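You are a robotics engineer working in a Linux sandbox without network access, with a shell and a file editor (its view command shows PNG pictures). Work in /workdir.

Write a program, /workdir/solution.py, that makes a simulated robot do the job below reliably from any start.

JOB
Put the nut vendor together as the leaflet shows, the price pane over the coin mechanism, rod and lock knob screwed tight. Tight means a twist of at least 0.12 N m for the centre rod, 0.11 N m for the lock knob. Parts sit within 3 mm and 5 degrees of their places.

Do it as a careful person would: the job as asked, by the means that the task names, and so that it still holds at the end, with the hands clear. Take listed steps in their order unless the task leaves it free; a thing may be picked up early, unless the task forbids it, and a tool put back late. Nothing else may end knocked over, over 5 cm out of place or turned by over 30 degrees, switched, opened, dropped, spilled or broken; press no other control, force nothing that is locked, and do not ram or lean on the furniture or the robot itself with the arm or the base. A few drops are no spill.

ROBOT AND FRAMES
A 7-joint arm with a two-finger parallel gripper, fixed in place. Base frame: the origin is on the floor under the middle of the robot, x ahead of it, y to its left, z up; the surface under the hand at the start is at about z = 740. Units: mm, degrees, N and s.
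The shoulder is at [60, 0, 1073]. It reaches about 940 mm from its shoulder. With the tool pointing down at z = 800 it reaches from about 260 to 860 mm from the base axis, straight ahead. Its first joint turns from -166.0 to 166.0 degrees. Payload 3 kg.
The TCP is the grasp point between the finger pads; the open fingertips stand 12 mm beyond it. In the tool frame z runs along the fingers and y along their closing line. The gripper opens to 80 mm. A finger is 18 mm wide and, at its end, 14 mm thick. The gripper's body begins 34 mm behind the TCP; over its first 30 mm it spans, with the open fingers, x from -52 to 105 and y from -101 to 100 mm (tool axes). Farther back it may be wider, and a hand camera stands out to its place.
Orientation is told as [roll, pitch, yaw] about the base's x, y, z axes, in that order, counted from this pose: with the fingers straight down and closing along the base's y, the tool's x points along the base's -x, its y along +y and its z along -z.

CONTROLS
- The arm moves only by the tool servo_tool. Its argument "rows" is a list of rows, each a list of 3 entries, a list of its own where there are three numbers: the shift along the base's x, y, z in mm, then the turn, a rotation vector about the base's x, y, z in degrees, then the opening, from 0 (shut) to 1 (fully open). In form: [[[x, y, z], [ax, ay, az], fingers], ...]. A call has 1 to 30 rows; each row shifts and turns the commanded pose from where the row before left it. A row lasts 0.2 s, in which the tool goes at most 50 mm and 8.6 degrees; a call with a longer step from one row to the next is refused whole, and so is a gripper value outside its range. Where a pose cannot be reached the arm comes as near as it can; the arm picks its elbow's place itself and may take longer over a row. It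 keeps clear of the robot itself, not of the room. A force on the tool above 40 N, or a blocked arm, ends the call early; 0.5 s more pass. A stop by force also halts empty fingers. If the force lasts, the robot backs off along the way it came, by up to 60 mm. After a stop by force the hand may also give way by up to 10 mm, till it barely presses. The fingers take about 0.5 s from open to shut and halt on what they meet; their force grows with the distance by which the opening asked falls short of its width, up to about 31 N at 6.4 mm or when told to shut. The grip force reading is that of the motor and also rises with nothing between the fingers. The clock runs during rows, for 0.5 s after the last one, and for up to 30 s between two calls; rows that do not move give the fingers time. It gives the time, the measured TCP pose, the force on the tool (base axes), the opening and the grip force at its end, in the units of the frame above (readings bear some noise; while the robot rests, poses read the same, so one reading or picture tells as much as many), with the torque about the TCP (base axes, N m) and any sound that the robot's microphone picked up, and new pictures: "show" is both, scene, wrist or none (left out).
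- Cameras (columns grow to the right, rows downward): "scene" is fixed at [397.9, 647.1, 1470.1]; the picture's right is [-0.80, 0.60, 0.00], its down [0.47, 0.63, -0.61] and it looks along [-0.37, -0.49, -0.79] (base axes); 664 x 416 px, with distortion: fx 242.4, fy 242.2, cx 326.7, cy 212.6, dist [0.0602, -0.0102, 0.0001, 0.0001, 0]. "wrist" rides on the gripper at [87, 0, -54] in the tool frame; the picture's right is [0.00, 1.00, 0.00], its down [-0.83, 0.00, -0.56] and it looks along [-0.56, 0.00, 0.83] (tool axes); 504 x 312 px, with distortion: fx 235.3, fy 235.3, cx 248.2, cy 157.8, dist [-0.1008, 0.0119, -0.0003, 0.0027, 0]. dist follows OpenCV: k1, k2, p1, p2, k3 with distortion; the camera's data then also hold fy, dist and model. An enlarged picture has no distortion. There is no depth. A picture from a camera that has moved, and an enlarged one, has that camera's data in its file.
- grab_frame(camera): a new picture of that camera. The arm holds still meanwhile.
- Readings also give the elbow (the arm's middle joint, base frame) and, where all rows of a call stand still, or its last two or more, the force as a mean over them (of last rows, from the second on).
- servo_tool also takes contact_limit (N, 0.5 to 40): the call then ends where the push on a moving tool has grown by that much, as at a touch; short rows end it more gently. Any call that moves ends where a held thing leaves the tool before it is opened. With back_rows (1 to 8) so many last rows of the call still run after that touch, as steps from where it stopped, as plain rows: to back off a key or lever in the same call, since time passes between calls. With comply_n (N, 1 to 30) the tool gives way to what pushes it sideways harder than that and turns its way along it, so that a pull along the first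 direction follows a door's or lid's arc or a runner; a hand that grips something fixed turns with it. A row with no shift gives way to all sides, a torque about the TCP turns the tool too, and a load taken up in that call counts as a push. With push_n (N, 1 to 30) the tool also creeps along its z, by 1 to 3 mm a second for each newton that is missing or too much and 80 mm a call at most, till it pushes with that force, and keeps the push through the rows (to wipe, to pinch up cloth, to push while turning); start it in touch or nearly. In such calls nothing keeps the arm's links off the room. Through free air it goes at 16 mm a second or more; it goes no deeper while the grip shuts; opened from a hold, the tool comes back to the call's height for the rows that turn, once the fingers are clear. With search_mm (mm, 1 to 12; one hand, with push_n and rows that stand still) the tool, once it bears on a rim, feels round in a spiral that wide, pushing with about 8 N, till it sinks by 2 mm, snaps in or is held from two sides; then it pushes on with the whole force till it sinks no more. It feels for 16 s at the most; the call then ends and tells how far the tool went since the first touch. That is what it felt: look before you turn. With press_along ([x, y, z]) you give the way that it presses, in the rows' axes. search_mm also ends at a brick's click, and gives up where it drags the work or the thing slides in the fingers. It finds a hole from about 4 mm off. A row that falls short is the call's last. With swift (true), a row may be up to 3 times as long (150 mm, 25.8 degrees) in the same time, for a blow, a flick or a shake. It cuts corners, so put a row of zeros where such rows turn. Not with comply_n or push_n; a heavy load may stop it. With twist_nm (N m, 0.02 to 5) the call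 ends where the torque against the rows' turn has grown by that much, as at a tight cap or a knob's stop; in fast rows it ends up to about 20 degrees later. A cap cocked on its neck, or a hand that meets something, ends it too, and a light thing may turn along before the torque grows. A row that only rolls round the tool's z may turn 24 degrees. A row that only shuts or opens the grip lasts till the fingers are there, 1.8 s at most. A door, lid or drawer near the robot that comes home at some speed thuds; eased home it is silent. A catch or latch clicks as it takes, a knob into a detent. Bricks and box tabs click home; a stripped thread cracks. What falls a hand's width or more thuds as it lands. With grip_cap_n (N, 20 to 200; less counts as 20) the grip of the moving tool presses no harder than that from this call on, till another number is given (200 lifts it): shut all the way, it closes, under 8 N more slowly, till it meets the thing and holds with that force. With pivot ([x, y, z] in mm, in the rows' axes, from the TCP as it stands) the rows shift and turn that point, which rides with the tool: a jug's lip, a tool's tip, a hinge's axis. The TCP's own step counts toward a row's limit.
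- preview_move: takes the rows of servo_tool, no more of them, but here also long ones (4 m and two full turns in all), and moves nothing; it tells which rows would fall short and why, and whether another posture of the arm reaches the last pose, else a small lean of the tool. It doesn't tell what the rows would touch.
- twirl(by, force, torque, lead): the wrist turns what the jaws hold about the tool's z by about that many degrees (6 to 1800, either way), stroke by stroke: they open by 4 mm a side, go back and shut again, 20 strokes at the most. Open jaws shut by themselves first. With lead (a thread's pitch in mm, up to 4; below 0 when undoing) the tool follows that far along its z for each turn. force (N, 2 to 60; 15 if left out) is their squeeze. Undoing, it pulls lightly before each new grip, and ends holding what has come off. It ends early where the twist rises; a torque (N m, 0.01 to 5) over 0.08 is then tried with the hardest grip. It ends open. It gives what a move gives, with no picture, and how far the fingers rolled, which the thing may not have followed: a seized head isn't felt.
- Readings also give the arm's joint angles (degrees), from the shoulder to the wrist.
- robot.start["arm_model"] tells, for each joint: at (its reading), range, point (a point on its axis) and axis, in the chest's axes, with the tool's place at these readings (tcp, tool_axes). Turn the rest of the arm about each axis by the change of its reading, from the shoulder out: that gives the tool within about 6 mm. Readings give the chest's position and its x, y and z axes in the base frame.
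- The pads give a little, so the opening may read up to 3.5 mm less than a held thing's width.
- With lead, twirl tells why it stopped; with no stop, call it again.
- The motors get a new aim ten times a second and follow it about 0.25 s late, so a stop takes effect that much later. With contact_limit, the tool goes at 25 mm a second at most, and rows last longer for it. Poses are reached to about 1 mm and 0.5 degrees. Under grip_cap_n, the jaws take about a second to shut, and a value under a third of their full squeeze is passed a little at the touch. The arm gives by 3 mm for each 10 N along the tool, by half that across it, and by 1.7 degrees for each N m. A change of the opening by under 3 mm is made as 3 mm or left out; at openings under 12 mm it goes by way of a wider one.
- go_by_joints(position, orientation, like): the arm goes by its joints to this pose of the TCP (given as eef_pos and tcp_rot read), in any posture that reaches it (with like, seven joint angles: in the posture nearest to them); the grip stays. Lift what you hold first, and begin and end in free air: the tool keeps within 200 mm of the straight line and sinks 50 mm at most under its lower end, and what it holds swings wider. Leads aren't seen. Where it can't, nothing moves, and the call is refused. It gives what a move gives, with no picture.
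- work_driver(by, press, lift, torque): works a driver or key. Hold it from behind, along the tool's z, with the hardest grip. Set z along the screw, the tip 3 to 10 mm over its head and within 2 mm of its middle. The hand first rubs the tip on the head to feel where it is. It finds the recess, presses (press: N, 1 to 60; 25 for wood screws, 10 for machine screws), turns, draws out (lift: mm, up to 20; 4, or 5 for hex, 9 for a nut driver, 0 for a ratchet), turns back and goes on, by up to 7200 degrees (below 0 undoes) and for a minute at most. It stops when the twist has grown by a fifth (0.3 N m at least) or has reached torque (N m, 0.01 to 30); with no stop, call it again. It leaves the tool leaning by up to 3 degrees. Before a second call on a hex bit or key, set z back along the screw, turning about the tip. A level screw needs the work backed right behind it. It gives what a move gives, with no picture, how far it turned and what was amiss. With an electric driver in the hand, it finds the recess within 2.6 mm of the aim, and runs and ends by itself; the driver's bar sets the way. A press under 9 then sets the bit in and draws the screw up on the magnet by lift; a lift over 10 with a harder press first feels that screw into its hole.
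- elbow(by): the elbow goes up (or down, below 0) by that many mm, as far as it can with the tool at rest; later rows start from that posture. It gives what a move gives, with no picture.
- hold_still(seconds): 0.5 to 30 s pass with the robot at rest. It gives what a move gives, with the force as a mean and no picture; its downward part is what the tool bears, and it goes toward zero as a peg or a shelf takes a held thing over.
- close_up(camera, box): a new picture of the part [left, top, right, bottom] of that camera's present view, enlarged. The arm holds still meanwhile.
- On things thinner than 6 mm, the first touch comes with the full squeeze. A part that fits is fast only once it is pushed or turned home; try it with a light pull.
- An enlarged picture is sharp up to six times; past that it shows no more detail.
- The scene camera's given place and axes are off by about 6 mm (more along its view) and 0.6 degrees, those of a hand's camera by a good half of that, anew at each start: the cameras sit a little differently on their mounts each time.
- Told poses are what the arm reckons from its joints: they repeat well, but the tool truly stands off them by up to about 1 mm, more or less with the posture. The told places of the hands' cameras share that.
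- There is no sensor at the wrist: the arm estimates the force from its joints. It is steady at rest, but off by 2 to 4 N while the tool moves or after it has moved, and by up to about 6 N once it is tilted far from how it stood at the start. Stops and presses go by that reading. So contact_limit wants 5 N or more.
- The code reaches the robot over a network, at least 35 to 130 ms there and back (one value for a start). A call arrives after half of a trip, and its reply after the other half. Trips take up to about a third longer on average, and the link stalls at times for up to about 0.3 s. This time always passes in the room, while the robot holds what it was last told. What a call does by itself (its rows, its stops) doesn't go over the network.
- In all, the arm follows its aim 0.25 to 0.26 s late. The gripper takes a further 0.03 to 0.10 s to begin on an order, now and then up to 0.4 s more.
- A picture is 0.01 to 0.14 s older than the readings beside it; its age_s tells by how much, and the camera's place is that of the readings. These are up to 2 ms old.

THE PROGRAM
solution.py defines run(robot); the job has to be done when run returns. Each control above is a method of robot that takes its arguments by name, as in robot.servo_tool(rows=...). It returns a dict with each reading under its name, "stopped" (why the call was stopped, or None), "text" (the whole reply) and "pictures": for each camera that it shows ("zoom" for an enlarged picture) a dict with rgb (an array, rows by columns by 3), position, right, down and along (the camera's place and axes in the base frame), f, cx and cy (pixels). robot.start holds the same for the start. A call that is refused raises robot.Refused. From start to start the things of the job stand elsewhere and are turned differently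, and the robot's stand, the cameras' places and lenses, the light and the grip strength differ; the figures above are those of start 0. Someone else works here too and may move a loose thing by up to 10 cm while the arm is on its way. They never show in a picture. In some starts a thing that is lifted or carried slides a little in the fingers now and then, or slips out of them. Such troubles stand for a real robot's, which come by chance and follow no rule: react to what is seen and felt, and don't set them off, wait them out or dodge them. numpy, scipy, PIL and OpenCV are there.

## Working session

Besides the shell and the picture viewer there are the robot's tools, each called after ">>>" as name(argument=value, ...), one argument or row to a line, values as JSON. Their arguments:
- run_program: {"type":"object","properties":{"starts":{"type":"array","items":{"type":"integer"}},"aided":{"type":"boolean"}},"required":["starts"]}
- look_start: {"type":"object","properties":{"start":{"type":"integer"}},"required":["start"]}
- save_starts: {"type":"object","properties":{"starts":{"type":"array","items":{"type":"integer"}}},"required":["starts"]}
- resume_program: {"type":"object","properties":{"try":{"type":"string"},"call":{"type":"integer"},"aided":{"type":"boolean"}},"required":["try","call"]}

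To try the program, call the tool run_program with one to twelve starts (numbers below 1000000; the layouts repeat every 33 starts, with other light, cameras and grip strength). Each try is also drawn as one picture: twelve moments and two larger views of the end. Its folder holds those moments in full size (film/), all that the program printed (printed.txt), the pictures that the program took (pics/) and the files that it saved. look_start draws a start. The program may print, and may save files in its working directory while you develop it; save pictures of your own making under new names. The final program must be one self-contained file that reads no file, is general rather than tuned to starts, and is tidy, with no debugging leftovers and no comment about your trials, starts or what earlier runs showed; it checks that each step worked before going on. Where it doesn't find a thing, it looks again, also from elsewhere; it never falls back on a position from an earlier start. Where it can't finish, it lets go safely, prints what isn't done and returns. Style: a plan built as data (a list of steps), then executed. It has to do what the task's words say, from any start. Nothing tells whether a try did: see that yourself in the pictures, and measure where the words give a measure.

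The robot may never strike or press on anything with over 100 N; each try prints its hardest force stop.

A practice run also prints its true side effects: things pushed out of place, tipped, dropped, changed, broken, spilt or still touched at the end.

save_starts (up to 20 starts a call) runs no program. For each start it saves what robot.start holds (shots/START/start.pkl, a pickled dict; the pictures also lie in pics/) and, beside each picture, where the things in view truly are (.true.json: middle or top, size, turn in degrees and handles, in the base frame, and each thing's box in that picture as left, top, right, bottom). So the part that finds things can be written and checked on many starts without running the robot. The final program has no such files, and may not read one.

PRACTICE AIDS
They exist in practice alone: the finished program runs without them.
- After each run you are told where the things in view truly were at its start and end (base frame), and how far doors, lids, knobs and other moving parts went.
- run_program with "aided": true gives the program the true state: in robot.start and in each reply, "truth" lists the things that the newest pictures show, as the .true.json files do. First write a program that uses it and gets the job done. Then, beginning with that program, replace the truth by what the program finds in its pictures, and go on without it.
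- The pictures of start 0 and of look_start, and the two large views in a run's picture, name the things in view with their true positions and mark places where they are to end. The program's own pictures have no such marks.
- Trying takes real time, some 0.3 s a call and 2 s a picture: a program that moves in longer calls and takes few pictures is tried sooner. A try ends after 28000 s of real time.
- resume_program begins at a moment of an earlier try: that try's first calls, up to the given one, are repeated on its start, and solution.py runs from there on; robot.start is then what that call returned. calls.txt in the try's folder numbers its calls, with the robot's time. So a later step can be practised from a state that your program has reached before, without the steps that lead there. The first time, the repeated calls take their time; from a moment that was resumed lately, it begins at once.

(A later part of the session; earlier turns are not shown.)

```bash
cd /workdir && ls && wc -l dev/*.py && cat tmp/dry0.txt | tail -50
```

```text
__pycache__
build.sh
dev
last.txt
pics
resume.txt
runs
sheet.sh
shots
solution.py
start0
tmp
tools_mont.py
    37 dev/cal.py
   106 dev/core.py
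    27 dev/dry.py
    38 dev/mk.py
    10 dev/off.py
   205 dev/p1_geom.py
   209 dev/p2_vision.py
   121 dev/p3_parts.py
   197 dev/p4_arm.py
   423 dev/p5_bench.py
   144 dev/p6_grasp.py
   483 dev/p7_job.py
    35 dev/synth.py
    14 dev/t_cal.py
    17 dev/t_job.py
    11 dev/t_pane.py
     6 dev/t_stock.py
    12 dev/t_tight.py
    16 dev/t_x.py
   115 dev/tail.py
    12 dev/vl.py
    42 dev/xl.py
  2280 total
s70 slide@0[21. 36.]-24 aside:drawer@1/-22 [11s]
s71 aside:mechanism@0/8/sk-22 [16s]
s72  [18s]
s73  [13s]
s74 aside:mechanism@0/0/sk-45 [14s]
s75 aside:mechanism@0/22/sk22 aside:cover@5/0 aside:knob@11/34/sk0 [13s]
s76  [14s]
s77 aside:post@0/8 aside:mechanism@0/28/sk-45 [16s]
s78  [15s]
s79  [16s]
s80 aside:mechanism@0/-22 [17s]
s81  [14s]
s82 cover/37 [15s]
s83  [13s]
s84 aside:drawer@1/22/sk45 [13s]
s85 aside:sleeve@0/0 aside:mechanism@0/8 [21s]
s86 aside:mechanism@0/-8 [17s]
s87 aside:mechanism@0/0 aside:knob@0/-28 post/37 [17s]
s88 aside:cover@5/0/sk0 [23s]
s89  [13s]
s90  [15s]
s91 slide@0[0. 0.]-0 aside:knob@0/22 aside:mechanism@0/-8/sk-22 [21s]
s92 aside:cover@5/0 [14s]
s93  [15s]
s94  [13s]
s95  [14s]
s96  [14s]
s97 aside:drawer@1/-28/sk-45 [17s]
s98 aside:deck@0/0 [15s]
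s99 mechanism/37 [15s]
s100 aside:cover@5/0 [16s]
s101 lid/37 [15s]
s102  [16s]
s103  [15s]
s104 aside:sleeve@0/16 [22s]
s105 aside:mechanism@0/0 [16s]
s106  [22s]
s107  [11s]
s108 aside:drawer@1/-22 aside:cover@5/8/sk-45 [14s]
s109  [14s]
s110  [13s]
s111  [11s]
s112 slide@0[-10. -18.]-0 aside:mechanism@0/0/sk-22 aside:knob@0/-8 [27s]
s113 aside:mechanism@0/22 [14s]
s114 aside:mechanism@0/0/sk45 aside:cover@5/0 knob/37 [21s]
s115 aside:cover@5/8/sk0 [14s]
s116 sleeve/37 [13s]
s117 aside:drawer@1/28/sk22 [12s]
s118 aside:knob@0/0 [17s]
s119 aside:mechanism@0/16 aside:cover@5/22/sk0 [14s]
```

```bash
cd /workdir && ls runs/038_start10 && cat runs/038_start10/log.txt | tail -80
```

```text
arm.txt
calls.txt
dbg
end.png
film
film.png
fits.pkl
log.pkl
log.txt
pics
printed.txt
solution.py
state0.pkl
state1.pkl
state2.pkl
state3.pkl
state4.pkl
state5.pkl
state6.pkl
state7.pkl
state8.pkl
    300 inhand POST 0.93/324 at [564.9 374.6 857.8] -45.2 d [0.15 0.74 0.02] [ 0.1 -0.1  0. ]
    301 recheck DECK 0.93/222 at [565.  297.9 818.1] -45.2 d [ 0.04  0.42 -0.04] [-0. -0.  0.]
  #307 land [-0.23 -0.24  0.14  0.01  0.21 -0.01]
  #308 insert left 0.5 off(0, 0) F[-1.8 -0.9  8.5]
    312 sits POST 0.88/304 at [565.4 375.3 829.7] -44.5 d [0.08 0.27 0.8 ] [ 0.6 -0.4  0.7]
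    312 sits POST 0.55/299 at [564.7 374.5 831.9] -45.1 d [-0.64 -0.61 -0.05] [-0.7  0.9  0.2]
    312 sits POST 0.61/411 at [565.  375.4 834.1] -41.8 d [-0.35  0.28 -0.87] [ 0.5 -0.2  3.4]
    312 sits POST 0.49/301 at [564.4 374.4 840.1] -41.8 d [-0.95 -0.66  1.18] [-0.6  0.7  3.4]
  #312 sits True
    314 recheck POST 0.89/305 at [848.4  87.9 745.2] -55.4 d [-0.2   0.27  0.19] [ 0.   0.  -0.2]
  #314 approach cost 5.0 at(0, 0, 107) tilt -8 skew 0 tw 28>21 st 681 early 0
    317 take POST 0.78/274 at [847.6  87.2 744. ] -56.3 d [-0.74 -0.3  -0.43] [-0.1 -0.  -0.4]
  #318 take width 13.8 F[0.4 1.5 1.4]
    320 inhand POST 0.74/328 at [563.  219.6 873.6] -45.5 d [-1.35 -1.33  0.05] [-0.7  0.6 -0.2]
    321 recheck DECK 0.92/450 at [565.4 297.8 818.2] -45.2 d [ 0.4  -0.1   0.06] [0. 0. 0.]
    323 inhand POST 0.73/327 at [565.9 221.5 856.7] -45.1 d [ 0.78  1.01 -0.17] [ 0.5 -0.5 -0.1]
    324 recheck DECK 0.93/423 at [565.5 298.  817.9] -45.3 d [ 0.13  0.19 -0.24] [ 0.  0. -0.]
  #336 land [-0.29 -0.21  0.23 -0.16  0.13 -0.05]
   #337 stop: stopped in row 6: the force on the tool changed by as much as was aske
   #338 stop: stopped in row 3: the force on the tool changed by as much as was aske
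  #338 insert JAM left 15.3 off(0, 0) F[-0.1 -0.7  2.6]
    341 inhand POST 0.75/327 at [562.7 220.3 873.3] -45.0 d [-1.01 -0.65  0.23] [-0.4  0.6  0.2]
    342 recheck DECK 0.93/442 at [565.4 297.8 817.9] -45.3 d [-0.16 -0.12 -0.16] [-0.  0.  0.]
    344 inhand POST 0.73/326 at [565.8 220.8 857. ] -45.4 d [0.6  0.91 0.11] [ 0.4 -0.3 -0. ]
    345 recheck DECK 0.92/415 at [565.6 298.2 818. ] -45.2 d [ 0.26  0.34 -0.08] [0. 0. 0.]
  #348 land [-0.18 -0.2   0.06 -0.04 -0.02  0.18]
   #349 stop: stopped in row 5: the force on the tool changed by as much as was aske
   #350 stop: stopped in row 3: the force on the tool changed by as much as was aske
  #350 insert JAM left 15.2 off(0, 0) F[-1.2  0.9  2. ]
    353 inhand POST 0.81/326 at [566.  222.6 873.2] -45.3 d [ 1.36  1.29 -0.22] [ 0.7 -0.7  0.1]
    354 recheck DECK 0.93/441 at [565.4 297.9 818. ] -45.2 d [-0.19 -0.29 -0.11] [ 0.  0. -0.]
    356 inhand POST 0.78/327 at [566.  220.7 857.3] -45.1 d [-0.11 -0.18 -0.06] [0.  0.1 0.2]
    357 recheck DECK 0.92/422 at [565.5 297.6 817.8] -45.3 d [ 0.11 -0.24 -0.32] [-0.1  0.  -0. ]
  #362 land [-0.31 -0.07  0.01 -0.05  0.1   0.29]
   #363 stop: stopped in row 6: the force on the tool changed by as much as was aske
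   #364 stop: stopped in row 3: the force on the tool changed by as much as was aske
  #364 insert JAM left 15.0 off(0.8, 0) F[-0.1  0.2  3.3]
    367 inhand POST 0.81/327 at [563.2 219.4 874. ] -45.4 d [-0.95 -0.16  0.32] [-0.1  0.4 -0.2]
    368 recheck DECK 0.93/432 at [565.5 297.9 817.8] -45.2 d [-0.02  0.26 -0.27] [-0.  0.  0.]
    370 inhand POST 0.80/327 at [565.5 221.5 856.5] -45.2 d [-0.19 -0.05  0.17] [-0.1  0.   0.2]
    371 recheck DECK 0.92/424 at [565.6 297.9 817.9] -45.3 d [ 0.05 -0.01 -0.22] [ 0. -0. -0.]
  #375 land [ 0.12 -0.2   0.05  0.02  0.08 -0.07]
   #376 stop: stopped in row 10: the force on the tool changed by as much as was ask
  #376 insert left -0.1 off(-0.8, 0) F[-1.6  0.   3.9]
    380 sits POST 0.92/302 at [564.6 220.  830.2] -45.4 d [-0.57 -0.7   1.4 ] [ 0.2 -0.2 -0.1]
    380 sits POST 0.62/308 at [563.2 218.5 832.9] -45.4 d [-1.99 -2.14  1.09] [-1.3  1.3 -0.1]
    380 sits POST 0.70/408 at [564.3 218.9 834.4] -49.9 d [-0.95 -1.82 -0.32] [-0.2  0.2 -4.6]
    380 sits POST 0.71/414 at [564.  218.6 838.1] -49.7 d [-1.22 -2.09 -0.69] [-0.4  0.4 -4.4]
  #380 sits True
    382 recheck POST 0.88/302 at [880.4  42.  745.2] -55.7 d [-0.16  0.35  0.19] [ 0.   0.  -0.5]
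  #382 approach cost 8.3 at(0, 0, 107) tilt -16 skew 0 tw 31>10 st 689 early 0
    385 take POST 0.85/272 at [880.8  41.6 744.5] -55.7 d [-0.05 -0.52  0.08] [-0.4 -0.2 -0.1]
  #386 take width 13.6 F[ 1.1 -0.6 -1. ]
    388 inhand POST 0.85/327 at [493.1 304.1 873.3] -45.1 d [0.61 1.05 0.05] [ 0.5 -0.4  0.1]
    389 recheck DECK 0.86/411 at [565.2 297.6 817.9] -45.2 d [-0.4  -0.25 -0.23] [0. 0. 0.]
    391 inhand POST 0.88/327 at [488.7 298.5 857.4] -45.1 d [ 0.   -0.17 -0.26] [-0.  -0.   0.1]
    392 recheck DECK 0.87/395 at [565.2 297.4 817.7] -45.2 d [ 0.06 -0.26 -0.38] [0. 0. 0.]
  #394 land [-0.1  -0.21 -0.19  0.12 -0.05  0.34]
  #395 insert left -0.5 off(0, 0) F[-0.6  0.9  5.8]
    399 sits POST 0.91/296 at [486.9 297.  830.4] -45.7 d [-1.13 -0.71  1.71] [ 0.1 -0.  -0.5]
    399 sits POST 0.62/302 at [485.9 295.9 832.6] -46.5 d [-2.09 -1.76  0.97] [-1.   1.1 -1.3]
    399 sits POST 0.65/345 at [486.2 295.7 836.1] -49.1 d [-1.77 -1.94  1.47] [-0.6  0.6 -3.9]
    399 sits POST 0.64/426 at [486.6 296.  839.2] -49.8 d [-1.4  -1.66  0.58] [-0.4  0.4 -4.6]
  #399 sits True
STEP 8 price pane after call 399 clock 789 real 1096
  #402 unwind [ 21.  -0.  -2. 110.  22.  60. -58.]
TROUBLE the arm cannot get to its goal
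    407 recheck DECK 0.95/475 at [564.7 297.6 818.3] -45.2 d [-0.53  0.26  0.23] [ 0.  -0.1  0.1]
   #408 stop: stopped in row 19: the force on the tool passed its limit at 46 N (the
TROUBLE the arm was stopped on its way (stopped in row 19: the force on the tool passed its limit at 46 N (the readings are from after the stop); the commanded pose is now the measured one)
    412 recheck DECK 0.93/489 at [564.8 297.6 818.4] -45.2 d [ 0.08 -0.07  0.25] [ 0.  -0.1 -0. ]
   #413 stop: stopped in row 19: the force on the tool passed its limit at 40 N (the
TROUBLE the arm was stopped on its way (stopped in row 19: the force on the tool passed its limit at 40 N (the readings are from after the stop); the commanded pose is now the measured one)
    417 recheck DECK 0.94/489 at [564.7 297.4 818.2] -45.2 d [-0.11 -0.15  0.1 ] [ 0.  -0.1 -0. ]
  #420 unwind [ 16.  -1.   3. 110.  22.  59. -58.]
TROUBLE the arm cannot get to its goal
    425 recheck DECK 0.93/476 at [564.7 297.3 818.3] -45.2 d [ 0.07 -0.08  0.15] [ 0.  -0.1 -0. ]
  #428 unwind [ 13.  -1.   6. 111.  22.  59. -58.]
   #429 stop: stopped in row 14: the force on the tool passed its limit at 57 N (the
TROUBLE the arm was stopped on its way (stopped in row 14: the force on the tool passed its limit at 57 N (the readings are from after the stop); the commanded pose is now the measured one)
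```

```bash
cd /workdir && cat dev/p7_job.py
```

```text
# ---------------------------------------------------------------- the job

# onto: the part that takes it; seats: its poses on that part; entry: how far above a seat they first meet
Step = namedtuple("Step", "kind onto seats entry thread", defaults=(None,))

# depth: how far the part is screwed down from its seat; torque: the twist at which it counts as tight
# squeeze: a grip under which the pads begin to slide on the part at about one and a half times that twist
Thread = namedtuple("Thread", "depth torque squeeze")

PLAN = [
    Step(MECHANISM, BODY, [pose(0, -62.5, 39.8)], 44.7),
    Step(DRAWER, BODY, [pose(0, 38, 11.5)], 73),
    Step(DECK, BODY, [pose(0, 0, 78.1)], 50),
    Step(WHEEL, DECK, [pose(0, 0, 10.9)], 39),
    Step(SLEEVE, WHEEL, [pose(x, y, 1.8) for x, y in POCKETS], 12),
    Step(COVER, DECK, [pose(0, 0, 35)], 15),
    Step(ROD, DECK, [pose(0, 0, 43.9)], 6, Thread(6, 0.12, 60)),
    Step(POST, DECK, [pose(x, y, 10.9) for x, y in CORNERS], 16),
    Step(PRICE_PANE, DECK, [pose(0, -54.6, 26.8)], 94),
    Step(PANE, DECK, [pose(yaw=yaw) @ pose(0, -54.6, 26.8) for yaw in (90, 180, 270)], 94),
    Step(LID, DECK, [pose(0, 0, 113.8)], 34),
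    Step(KNOB, LID, [pose(0, 0, 28.3)], 7, Thread(6.8, 0.11, 20)),
]

PITCH = 1.0
# the moves by which the pane rack may be slid, the slightest first
SLIDES = [pose(yaw=way) @ pose(length, yaw=turned - way)
          for length, turned in sorted(itertools.product((0, 21, 42), (0, -12, 12, -24, 24)), key=lambda pair: pair[0] + abs(pair[1]))
          for way in range(0, 360, 30 if length else 360)]
OFFSETS = [(0, 0), (0, 0), (0.8, 0), (-0.8, 0), (0, 0.7), (0, -0.7), (1.6, 0), (-1.6, 0)]


class Target(namedtuple("Target", "base seat entry")):
    """A place for a part: a seat on a base, or on the table if there is no base."""

    @property
    def pose(self):
        return self.base.pose @ self.seat if self.base else self.seat

    @property
    def level(self):
        return self.seat[2, 3] + (self.base.level if self.base else 0)


class Fitter(Bench):
    """Takes the parts one by one and sets them on their seats."""

    def __init__(self, robot):
        super().__init__(robot)
        self.grasp, self.home, self.gripped = None, None, 0.0

    # ------------------------------------------------------------ taking

    def approach(self, part, target, shunned):
        """Hovers over the part with a grasp that suits the target, once the part is seen to be there."""
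        sign = part.carrier if part.shape.clear else part
        for _ in range(4):
            before = upright(part.pose, part.level)
            grasp = choose_grasp(part.kind, before, target.pose, target.entry, self.others(part), shunned)
            if grasp is None:
                return None
            self.arm.opening = grasp.grip.width + grasp.grip.spare
            self.travel(shifted(before @ grasp.pick, HOVER * UP))
            if not self.recheck(sign):
                self.seek(part if part.kind.colour else part.carrier)
            elif norm(part.pose[:3, 3] - before[:3, 3]) < 5:
                part.pose = part.pose if part.kind.period else part.pose @ pose(yaw=yaw_of(before) - yaw_of(part.pose))
                return grasp
        raise Trouble(f"the {part.kind.name} is not where it is expected")

    def close_on(self, part, grasp):
        """Lowers the fingers and closes them on the part; gives its pose in the hand."""
        arm = self.arm
        T = upright(part.pose, part.pose[2, 3]) @ grasp.pick
        aim = arm.corrected(T)
        stopped = arm.follow([*line(arm.aim, shifted(aim, 30 * UP), 8), *line(shifted(aim, 30 * UP), aim, 5)], contact_limit=8)
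        if stopped and arm.error(T)[2] < -25:
            arm.move(aim, 5, contact_limit=8)
        missed = arm.error(T)
        if norm(missed) > 3:
            raise Trouble(f"the fingers do not get down to the {part.kind.name}")
        arm.fingers(0)
        if abs(arm.width + 1 - grasp.grip.width) > min(2.5, 0.6 * grasp.grip.width):
            raise Trouble(f"the fingers did not close on the {part.kind.name}")
        return shifted(inv(grasp.tool), missed[:3] @ T[:3, :3] * (1, 0, 1))

    def take(self, part, grasp):
        """Closes the fingers on the part and lifts it."""
        arm = self.arm
        self.in_hand = self.close_on(part, grasp)
        seat = upright(part.pose @ grasp.pick @ inv(grasp.tool), part.level)
        self.home = Target(part.carrier, inv(part.carrier.pose) @ seat if part.carrier else seat, 15 if part.carrier else 0)
        self.held, self.grasp, self.gripped, part.carrier = part, grasp, arm.width, None
        others = self.others(part)
        if not part.shape.clear:
            found = fit([self.picture(part.corners, 5)], part.shape, part.pose, (0.6, 0.4, 0.3, 0.5, 0.05, 1.0), others,
                        about=grasp.tool[:3, 3], axes=arm.pose[:3, :3])
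            if found.share >= part.kind.enough:
                self.in_hand = inv(arm.pose) @ found.pose
        if not self.lift(25):
            self.release(self.home, 0)
            raise Trouble(f"the {part.kind.name} did not come up")

    def lift(self, height):
        """Draws the held part straight up; if it is caught, eases it back and gives False."""
        arm, start = self.arm, self.arm.aim
        step, limit = (1.5, 9) if self.held.kind in (ROD, KNOB) else (4, 20)
        stopped = arm.shift(height * UP, step, contact_limit=limit)
        self.check_hold()
        if stopped:
            arm.move(start, 2, contact_limit=limit)
        return not stopped

    def check_hold(self):
        if self.arm.width < 0.5 * self.gripped:
            raise Trouble(f"the {self.held.kind.name} slipped out")

    def look_at_pane(self):
        """The pose of the held pane, which the camera sees edge-on, from the two ends of its nearer edge."""
        tool = self.arm.pose
        T = tool @ inv(self.grasp.tool)
        along, across, up = T[:3, 0], tool[:3, 1], T[:3, 2]
        side = np.sign(along @ tool[:3, 0]) * self.held.shape.high[0]
        rows, errors = list(np.diag([1, 0.25, 1])), [0, 0, 0]
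        lean = 0.0
        for height, reach, second in ((CHAMFER, 18, 0), (self.held.shape.high[2] - CHAMFER, 10, 1.4 * CHAMFER)):
            corner = apply(T, (side, 0, height))
            view = self.picture(corner[None], reach + 4)
            end = view.strip_end(corner, across, reach, second)
            if not second:
                lean = view.strip_offset(end + np.arange(2, 12, 0.5)[:, None] * up, across)
            normal = unit(np.cross(across, end - view.eye)) / 0.15
            rows.append([along @ normal, up @ normal, np.radians(np.cross(across, corner - tool[:3, 3]) @ normal)])
            errors.append((end - corner) @ normal)
        forward, rise, swing = np.linalg.lstsq(np.array(rows), np.array(errors), rcond=None)[0]
        return nudged(T, np.r_[forward * along + rise * up + lean * across, swing * across], tool[:3, 3])

    def look_at_part(self):
        """The pose of the held part, which may have slid down, swung or spun in the fingers."""
        part, tool = self.held, self.arm.pose
        others = self.others(part)
        view = self.picture(np.vstack([part.corners, part.corners - 8 * UP]), 3)
        options = dict(about=self.grasp.tool[:3, 3], axes=tool[:3, :3])
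        fits = [fit([view], part.shape, part.pose, (0.3, 0.3, 0.3, 0.5, 0.5, 0.5), others, **options)]
        across = np.cross(tool[:3, 1], UP)
        for drops in np.arange(1, 13, 0.5).reshape(3, -1):
            swung = [nudged(part.pose, np.r_[0, 0, 0, angle * tool[:3, 1]], tool[:3, 3]) for angle in (-3, 0, 3)]
            shifts = np.array([x * across - z * UP for x in np.arange(-1.5, 1.6, 0.5) for z in drops])
            for start in scan(view, part.shape, swung, shifts, 0.6, others):
                fits.append(fit([view], part.shape, start, (1, 0.3, 1, 1, 2, 0.5), others, **options))
        if part.kind in (WHEEL, LID):
            spun = [part.pose @ pose(yaw=yaw) for yaw in range(-16, 17, 2)]
            for start in scan(view, part.shape, spun, np.outer(np.arange(0, 7, 0.5), -UP), 0.8, others):
                fits.append(fit([view], part.shape, start, (0.5, 0.3, 1, 1, 1, 2), others, **options))
        return max(fits, key=lambda f: f.share + 0.06 * (f is fits[0])).pose

    def look_in_hand(self):
        self.check_hold()
        self.in_hand = inv(self.arm.pose) @ (self.look_at_pane() if self.held.shape.clear else self.look_at_part())

    # ------------------------------------------------------------ placing

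    def mouth(self, target):
        """The pose at which the held part enters its seat; for a pane, between the tops of its posts."""
        T = shifted(target.pose, target.entry * UP)
        if not (self.held.shape.clear and target.base.kind is DECK):
            return T
        tops = []
        for side in (-1, 1):
            foot = apply(target.pose, (side * CORNERS[-1][0], 0, 0))
            post = min(self.all(POST), key=lambda thing: norm(thing.pose[:3, 3] - foot))
            view = self.picture(post.corners[post.corners[:, 2] > post.middle[2]], 10)
            found = fit([view], post.shape, post.pose, (0.3, 0.3, 0.3, 0.6, 0.6, 2), self.others(post), about=np.zeros(3))
            tops.append(apply(found.pose if found.share >= POST.enough else post.pose, (0, 0, post.shape.high[2])))
        along = tops[1] - tops[0]
        return pose(*np.mean(tops, 0)[:2], T[2, 3], np.degrees(np.arctan2(along[1], along[0])))

    def plain_behind(self, T):
        """Whether the held part's nearer edge would show against the bare table, with the tool at T."""
        eye, corners = (T @ self.camera)[:3, 3], self.held.shape.corners
        ends = apply(T @ self.in_hand, corners[apply(self.in_hand, corners)[:, 0] > 0])
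        rays = (ends[:, None] + 0.06 * norm(ends - eye)[:, None, None] * np.vstack([np.eye(3), -np.eye(3)])).reshape(-1, 3) - eye
        ground = eye + rays * (TABLE + 1 - eye[2]) / np.minimum(rays[:, 2:], -1)
        hidden = any(shape.hides(apply(inv(place), ground), apply(inv(place), eye)).any() for shape, place in self.others(self.held))
        return not hidden and all(map(self.chart.on_table, ground))

    def lookouts(self, T, target):
        """Poses beside and above T from which the held part neither hides its base nor shows against it."""
        if self.held.shape.clear:
            outward = target.pose[:3, 1] * (-1 if target.seat[:3, 3] @ target.seat[:3, 1] < 0 else 1)
            asides = [distance * outward for distance in (45, 60, 75, 95, 120, -100, -125, 150)]
        else:
            asides = [min(0, 30 - apply(self.in_hand, self.held.shape.corners)[:, 0].max()) * unit(T[:3, 0] * (1, 1, 0))]
        rise = max(0, self.headroom(T))
        poses = [within_reach(shifted(T, aside + max(rise, self.headroom(shifted(T, aside))) * UP)) for aside in asides]
        return sorted(poses, key=lambda place: not self.plain_behind(place))[:4]

    def confirm(self, base, span):
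        if base and self.recheck(base, span) is False:
            raise Trouble(f"the {base.kind.name} is not where it is expected")

    def insert(self, target, turned, early, offset):
        """Lines the held part up just over its seat and lowers it; gives how far above the seat it stopped."""
        arm, spin = self.arm, pose(yaw=turned)
        above = shifted(target.pose @ spin, (target.entry + 20) * UP) @ inv(self.in_hand)
        ends = []
        for lookout in self.lookouts(above, target):
            self.travel(lookout)
            self.look_in_hand()
            ends.append(apply(self.in_hand, self.held.shape.corners))
            if any(np.abs(ends[-1] - earlier).max() < 1.5 for earlier in ends[:-1]):
                break
        high = within_reach(shifted(above, (arm.aim[2, 3] - above[2, 3]) * UP))
        self.confirm(target.base, 10)
        near = arm.corrected(shifted(target.pose @ spin, (target.entry + 12) * UP) @ inv(self.in_hand))
        if arm.follow([*line(arm.aim, high, 8), *line(high, near, 8)], contact_limit=10):
            raise Trouble(f"the {self.held.kind.name} met something over its seat")
        if not self.held.shape.clear:
            self.look_in_hand()
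        self.confirm(target.base, 4)
        tip, back = self.in_hand[:3, 3], inv(self.in_hand)
        mouth = shifted(self.mouth(target) @ spin, (arm.pose[:3, :2] @ offset) * (1, 1, 0))
        over, seat = shifted(mouth, 3.5 * UP) @ back, target.pose @ spin @ back
        stopped = arm.move(arm.corrected(over), 5, contact_limit=10) or arm.land(over, tip)
        inside = shifted(arm.aim, -7 * UP)
        bottom = shifted(arm.aim, seat[:3, 3] - over[:3, 3] + (early or -2.5) * UP)
        stopped = stopped or arm.follow([*line(arm.aim, inside, 2), *line(inside, bottom, 3)], contact_limit=6.5)
        if stopped and -arm.error(seat, tip)[2] > early + 2:
            arm.move(bottom, 3, contact_limit=6.5)
        self.check_hold()
        return -arm.error(seat, tip)[2] - early

    def release(self, target, turned):
        """Lets the held part go at the target and draws the fingers up."""
        arm, part = self.arm, self.held
        arm.move(shifted(arm.aim, max(0, arm.at[2] - arm.aim[2, 3]) * UP))
        self.held, part.carrier, part.level = None, target.base, target.level
        part.pose = target.pose @ pose(yaw=turned)
        self.let_go(self.grasp.grip)

    def let_go(self, grip):
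        for wider in (0, 6, 12):
            self.arm.fingers(release_opening(grip) + wider)
            if not self.arm.shift(HOVER * UP, 5, contact_limit=10):
                return
        raise Trouble("the fingers do not come clear")

    def put(self, target, turned, early):
        """Sets the held part on its seat; where it meets an edge, it is lined up anew."""
        for offset in OFFSETS:
            if self.insert(target, turned, early, offset) < max(2.5, 0.12 * target.entry) or not self.lift(12):
                return self.release(target, turned)
        raise Trouble(f"the {self.held.kind.name} does not go in")

    def sits(self, part, target):
        """Looks whether a part sits on the target; if it is seen elsewhere near by, notes that."""
        period = part.kind.period or 1
        T = target.pose @ pose(yaw=period * round((yaw_of(part.pose) - yaw_of(target.pose)) / period))
        for turned in (0, 60):
            if turned:
                self.overlook(part.middle, turned)
            view = self.picture(np.vstack([part.corners, part.corners + 8 * UP]), 5)
            fits = [fit([view], part.shape, shifted(T, rise * UP), (1, 1, 1, 1, 1, 2), self.others(part)) for rise in (0, 3, 6, 10)]
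            found = max(fits, key=lambda f: f.share + 0.08 * (f is fits[0]))
            off = apply(found.pose, part.shape.middle) - apply(T, part.shape.middle)
            askew = turn_between(T, found.pose) * (1, 1, part.kind.period > 0)
            if found.share >= part.kind.enough and norm(off) < 2.6 and norm(askew) < 4:
                part.pose, part.level = upright(found.pose, T[2, 3]) if part.kind is WHEEL else T, target.level
                return True
        if found.share >= part.kind.enough:
            part.pose, part.level = found.pose, found.pose[2, 3]
        return False

    def screw(self, part, thread, target):
        """Turns a part down its thread till the twist has twice risen over what counts as tight, then on till the pads slide."""
        arm, grip = self.arm, GRIPS[part.kind.name][0]
        home = target._replace(seat=shifted(target.seat, -thread.depth * UP))
        at = apply(target.pose, grip.at)
        T = tool_pose(at, bearing(at) + 100)
        arm.opening = grip.width + grip.spare
        self.travel(shifted(T, HOVER * UP))
        if arm.move(arm.corrected(T), 5, contact_limit=8):
            raise Trouble(f"the fingers met something on the way to the {part.kind.name}")
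        stops = 0
        for by in (1080, 1080, 540, 360, 360):
            stops = stops + 1 if arm.twirl(by, thread.squeeze, 1.4 * thread.torque, PITCH) else 0
            if stops == 2:
                break
        arm.roll(60 - twist(arm.aim))
        arm.shift((apply(home.pose, grip.at)[2] + 2 - arm.at[2]) * UP, 2, contact_limit=8)
        arm.fingers(0, grip_cap_n=thread.squeeze)
        gripped = abs(arm.width + 1 - grip.width) < 2.5
        arm.roll(-70, 4)
        arm.fingers(grip.width + grip.spare, grip_cap_n=200)
        arm.shift(HOVER * UP, 5, contact_limit=10)
        if not (self.sits(part, home) and gripped):
            raise Trouble(f"the {part.kind.name} did not screw tight")

    # ------------------------------------------------------------ making way

    def set_aside(self, part, suits):
        """Moves a part to a free place of the table that suits; False if there is none."""
        others = self.others(part)
        for T in (place @ pose(yaw=yaw) for place in self.free_places(part)[:40] for yaw in range(0, part.kind.period or 1, 180)):
            if suits(T) and choose_grasp(part.kind, part.pose, T, 0, others):
                return self.bring(part, Target(None, T, 0), [])
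        return False

    def movable(self):
        """The parts not yet fitted that can stand on the table."""
        return [thing for thing in self.things if thing.kind.name in GRIPS and not thing.shape.clear and thing.root.kind is not BODY]

    def free_without(self, part, gone, added=()):
        return takeable(part.kind, part.pose, [*self.others(part, *gone), *added])

    def clear_way(self, part):
        """Sets aside the parts that keep the hand from this one; False if that cannot be done or does not help."""
        blockers = [thing for thing in self.movable() if thing is not part]
        if not self.free_without(part, blockers):
            return False
        for thing in sorted(blockers, key=lambda thing: -norm(thing.middle - part.middle)):
            if self.free_without(part, set(blockers) - {thing}):
                blockers.remove(thing)
        return all(self.set_aside(thing, lambda T: self.free_without(part, blockers, [(thing.shape, T)]))
                   for thing in sorted(blockers, key=lambda thing: radius(thing.middle)))

    def fetch(self, part, target, crowd=None):
        """Moves a part to where it can be taken, from among the crowd, with a grasp that suits the target."""
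        return not part.shape.clear and self.clear_way(part) and self.set_aside(
            part, lambda T: choose_grasp(part.kind, T, target.pose, target.entry, crowd or self.others(part)))

    def rehearse(self, steps):
        """Goes through the steps in thought; gives the parts that could not be taken in their turn, with target and crowd."""
        stuck = []
        with self.supposing():
            for step in steps:
                for part, target in self.errands(step):
                    crowd = self.others(part)
                    if not (choose_grasp(part.kind, farther(part.pose), target.pose, target.entry, crowd) if part.shape.clear
                            else takeable(part.kind, part.pose, crowd, spare=1)):
                        stuck.append((part, Target(None, target.pose, target.entry), crowd))
                    part.pose = target.pose
        return stuck

    def better_place(self, handle, barred, steps):
        """A pose near the pane rack's first one that leaves the barred parts and all panes within reach, or None."""
        rack, grasp = handle.carrier, choose_grasp(handle.kind, handle.pose, handle.pose, 0, self.others(handle))
        for slide in SLIDES if grasp else ():
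            with self.supposing():
                self.relocate(rack, rack.first @ slide)
                tool = handle.pose @ grasp.tool
                if (self.room(rack, rack.pose) > 6 and reachable(tool) and clearance(tool, 18, self.others(handle)) > 2
                        and all(takeable(part.kind, part.pose, self.others(part, *self.movable()), spare=2) for part in barred)
                        and not any(part.shape.clear for part, _, _ in self.rehearse(steps))):
                    return rack.pose
        return None

    def slide_rack(self, handle, barred, steps):
        """Slides the pane rack a little, by one of its panes, so that the barred parts can be taken."""
        rack, goal = handle.carrier, self.better_place(handle, barred, steps)
        grasp = None if goal is None else self.approach(handle, Target(None, handle.pose, 0), [])
        if grasp:
            self.close_on(handle, grasp)
            before = self.arm.pose
            self.arm.move(goal @ inv(rack.pose) @ self.arm.aim, 2.5, contact_limit=12)
            self.relocate(rack, upright(self.arm.pose @ inv(before) @ rack.pose, TABLE))
            self.let_go(grasp.grip)
            self.locate(rack)

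    def look_ahead(self, steps):
        """Brings within reach, as far as that can be done now, the parts that would be out of it in their turn."""
        stuck = self.rehearse(steps)
        barred = [part for part, _, _ in stuck if part.shape.clear or not self.free_without(part, self.movable())]
        panes = [thing for thing in self.things if thing.shape.clear and thing.root.kind is PANE_RACK]
        if barred and panes:
            handle = min(panes, key=lambda pane: radius(pane.middle))
            with contextlib.suppress(Trouble):
                self.persist(functools.partial(self.slide_rack, handle, barred, steps), Target(handle.carrier, pose(), 0))
            stuck = self.rehearse(steps)
        for part, target, crowd in stuck:
            with contextlib.suppress(Trouble):
                self.persist(functools.partial(self.fetch, part, target, crowd), target)

    # ------------------------------------------------------------ the steps

    def recover(self, target):
        """After a trouble: notes where a part that slipped out should have come down, and gets the hand clear."""
        arm, part = self.arm, self.held
        if part and arm.width < 0.5 * self.gripped:
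            fell = upright(arm.pose @ self.in_hand, TABLE)
            place = next((place for place in (self.home, target) if norm((place.pose - fell)[:2, 3]) < 15), Target(None, fell, 0))
            self.held, part.carrier, part.level, part.pose = None, place.base, place.level, place.pose
        if not self.held:
            arm.fingers(max(arm.opening, arm.width + 10))
        arm.move(within_reach(shifted(arm.aim, HOVER * UP)), 5, contact_limit=15)

    def put_back(self):
        self.put(self.home, 0, 0)

    def bring(self, part, target, shunned):
        """Takes the part and sets it on the target; False if no one grasp serves for both."""
        grasp = self.approach(part, target, shunned)
        if grasp:
            shunned.append(grasp.tool)
            self.take(part, grasp)
            self.put(target, grasp.turn, grasp.early)
        return grasp is not None

    def seat(self, part, target, shunned):
        """Gets a part onto its seat; if need be by way of the table, and with other parts set aside first."""
        if part.carrier is target.base and self.sits(part, target):
            return
        if not self.bring(part, target, shunned):
            if not (self.fetch(part, target) and self.bring(part, target, [])):
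                raise Trouble(f"there is no way to grasp the {part.kind.name}")
        if not self.sits(part, target):
            raise Trouble(f"the {part.kind.name} does not sit on its seat")

    def persist(self, action, target):
        """Carries out an action at the target, starting afresh after each trouble."""
        trouble = None
        for _ in range(5):
            try:
                if self.held:
                    self.put_back()
                if trouble and target.base:
                    self.locate(target.base)
                return action()
            except Trouble as error:
                trouble = error
                self.recover(target)
        raise trouble

    def errands(self, step):
        """The step's parts with their targets: the farthest seat first, each with the nearest part that is left."""
        base = self.all(step.onto)[0]
        seats = sorted(step.seats, key=lambda seat: -radius((base.pose @ seat)[:3, 3]))
        parts = sorted(self.all(step.kind), key=lambda part: radius(part.middle))
        return [(part, Target(base, seat, step.entry)) for part, seat in zip(parts, seats)]

    def do(self, step, later):
        """Carries out a step, once the parts of the later steps are sure to stay within reach."""
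        self.look_ahead([step, *later])
        for part, target in self.errands(step):
            self.persist(functools.partial(self.seat, part, target, []), target)
            if step.thread:
                self.persist(functools.partial(self.screw, part, step.thread, target), target)

    def stand_clear(self):
        """Sets down what is still held and raises the hand over everything."""
        if self.held:
            with contextlib.suppress(Trouble):
                self.put_back()
        if self.held:
            with contextlib.suppress(Trouble):
                self.lay_down()
        self.arm.shift(max(0, self.headroom(self.arm.aim) + 60) * UP, 8, contact_limit=15)

    def lay_down(self):
        """Lowers the held part onto a free place of the table till it touches, and lets it go."""
        part, arm = self.held, self.arm
        for place in [T for T in self.free_places(part) if reachable(T @ inv(self.in_hand))][:1]:
            self.travel(shifted(place, 30 * UP) @ inv(self.in_hand))
        arm.shift((TABLE - (arm.pose @ self.in_hand)[2, 3] - 3) * UP, 4, contact_limit=6.5)
        self.release(Target(None, arm.pose @ self.in_hand, 0), 0)


def run(robot):
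    fitter, done = Fitter(robot), 0
    try:
        fitter.take_stock()
        for step in PLAN:
            fitter.do(step, PLAN[done + 1:])
            done += 1
    except Trouble as trouble:
        print(f"Stopped: {trouble}.")
    fitter.stand_clear()
    if done < len(PLAN):
        print("Not done:", ", ".join(step.kind.name for step in PLAN[done:]))
    else:
        print("The nut vendor is put together; the rod and the lock knob are screwed tight.")
```

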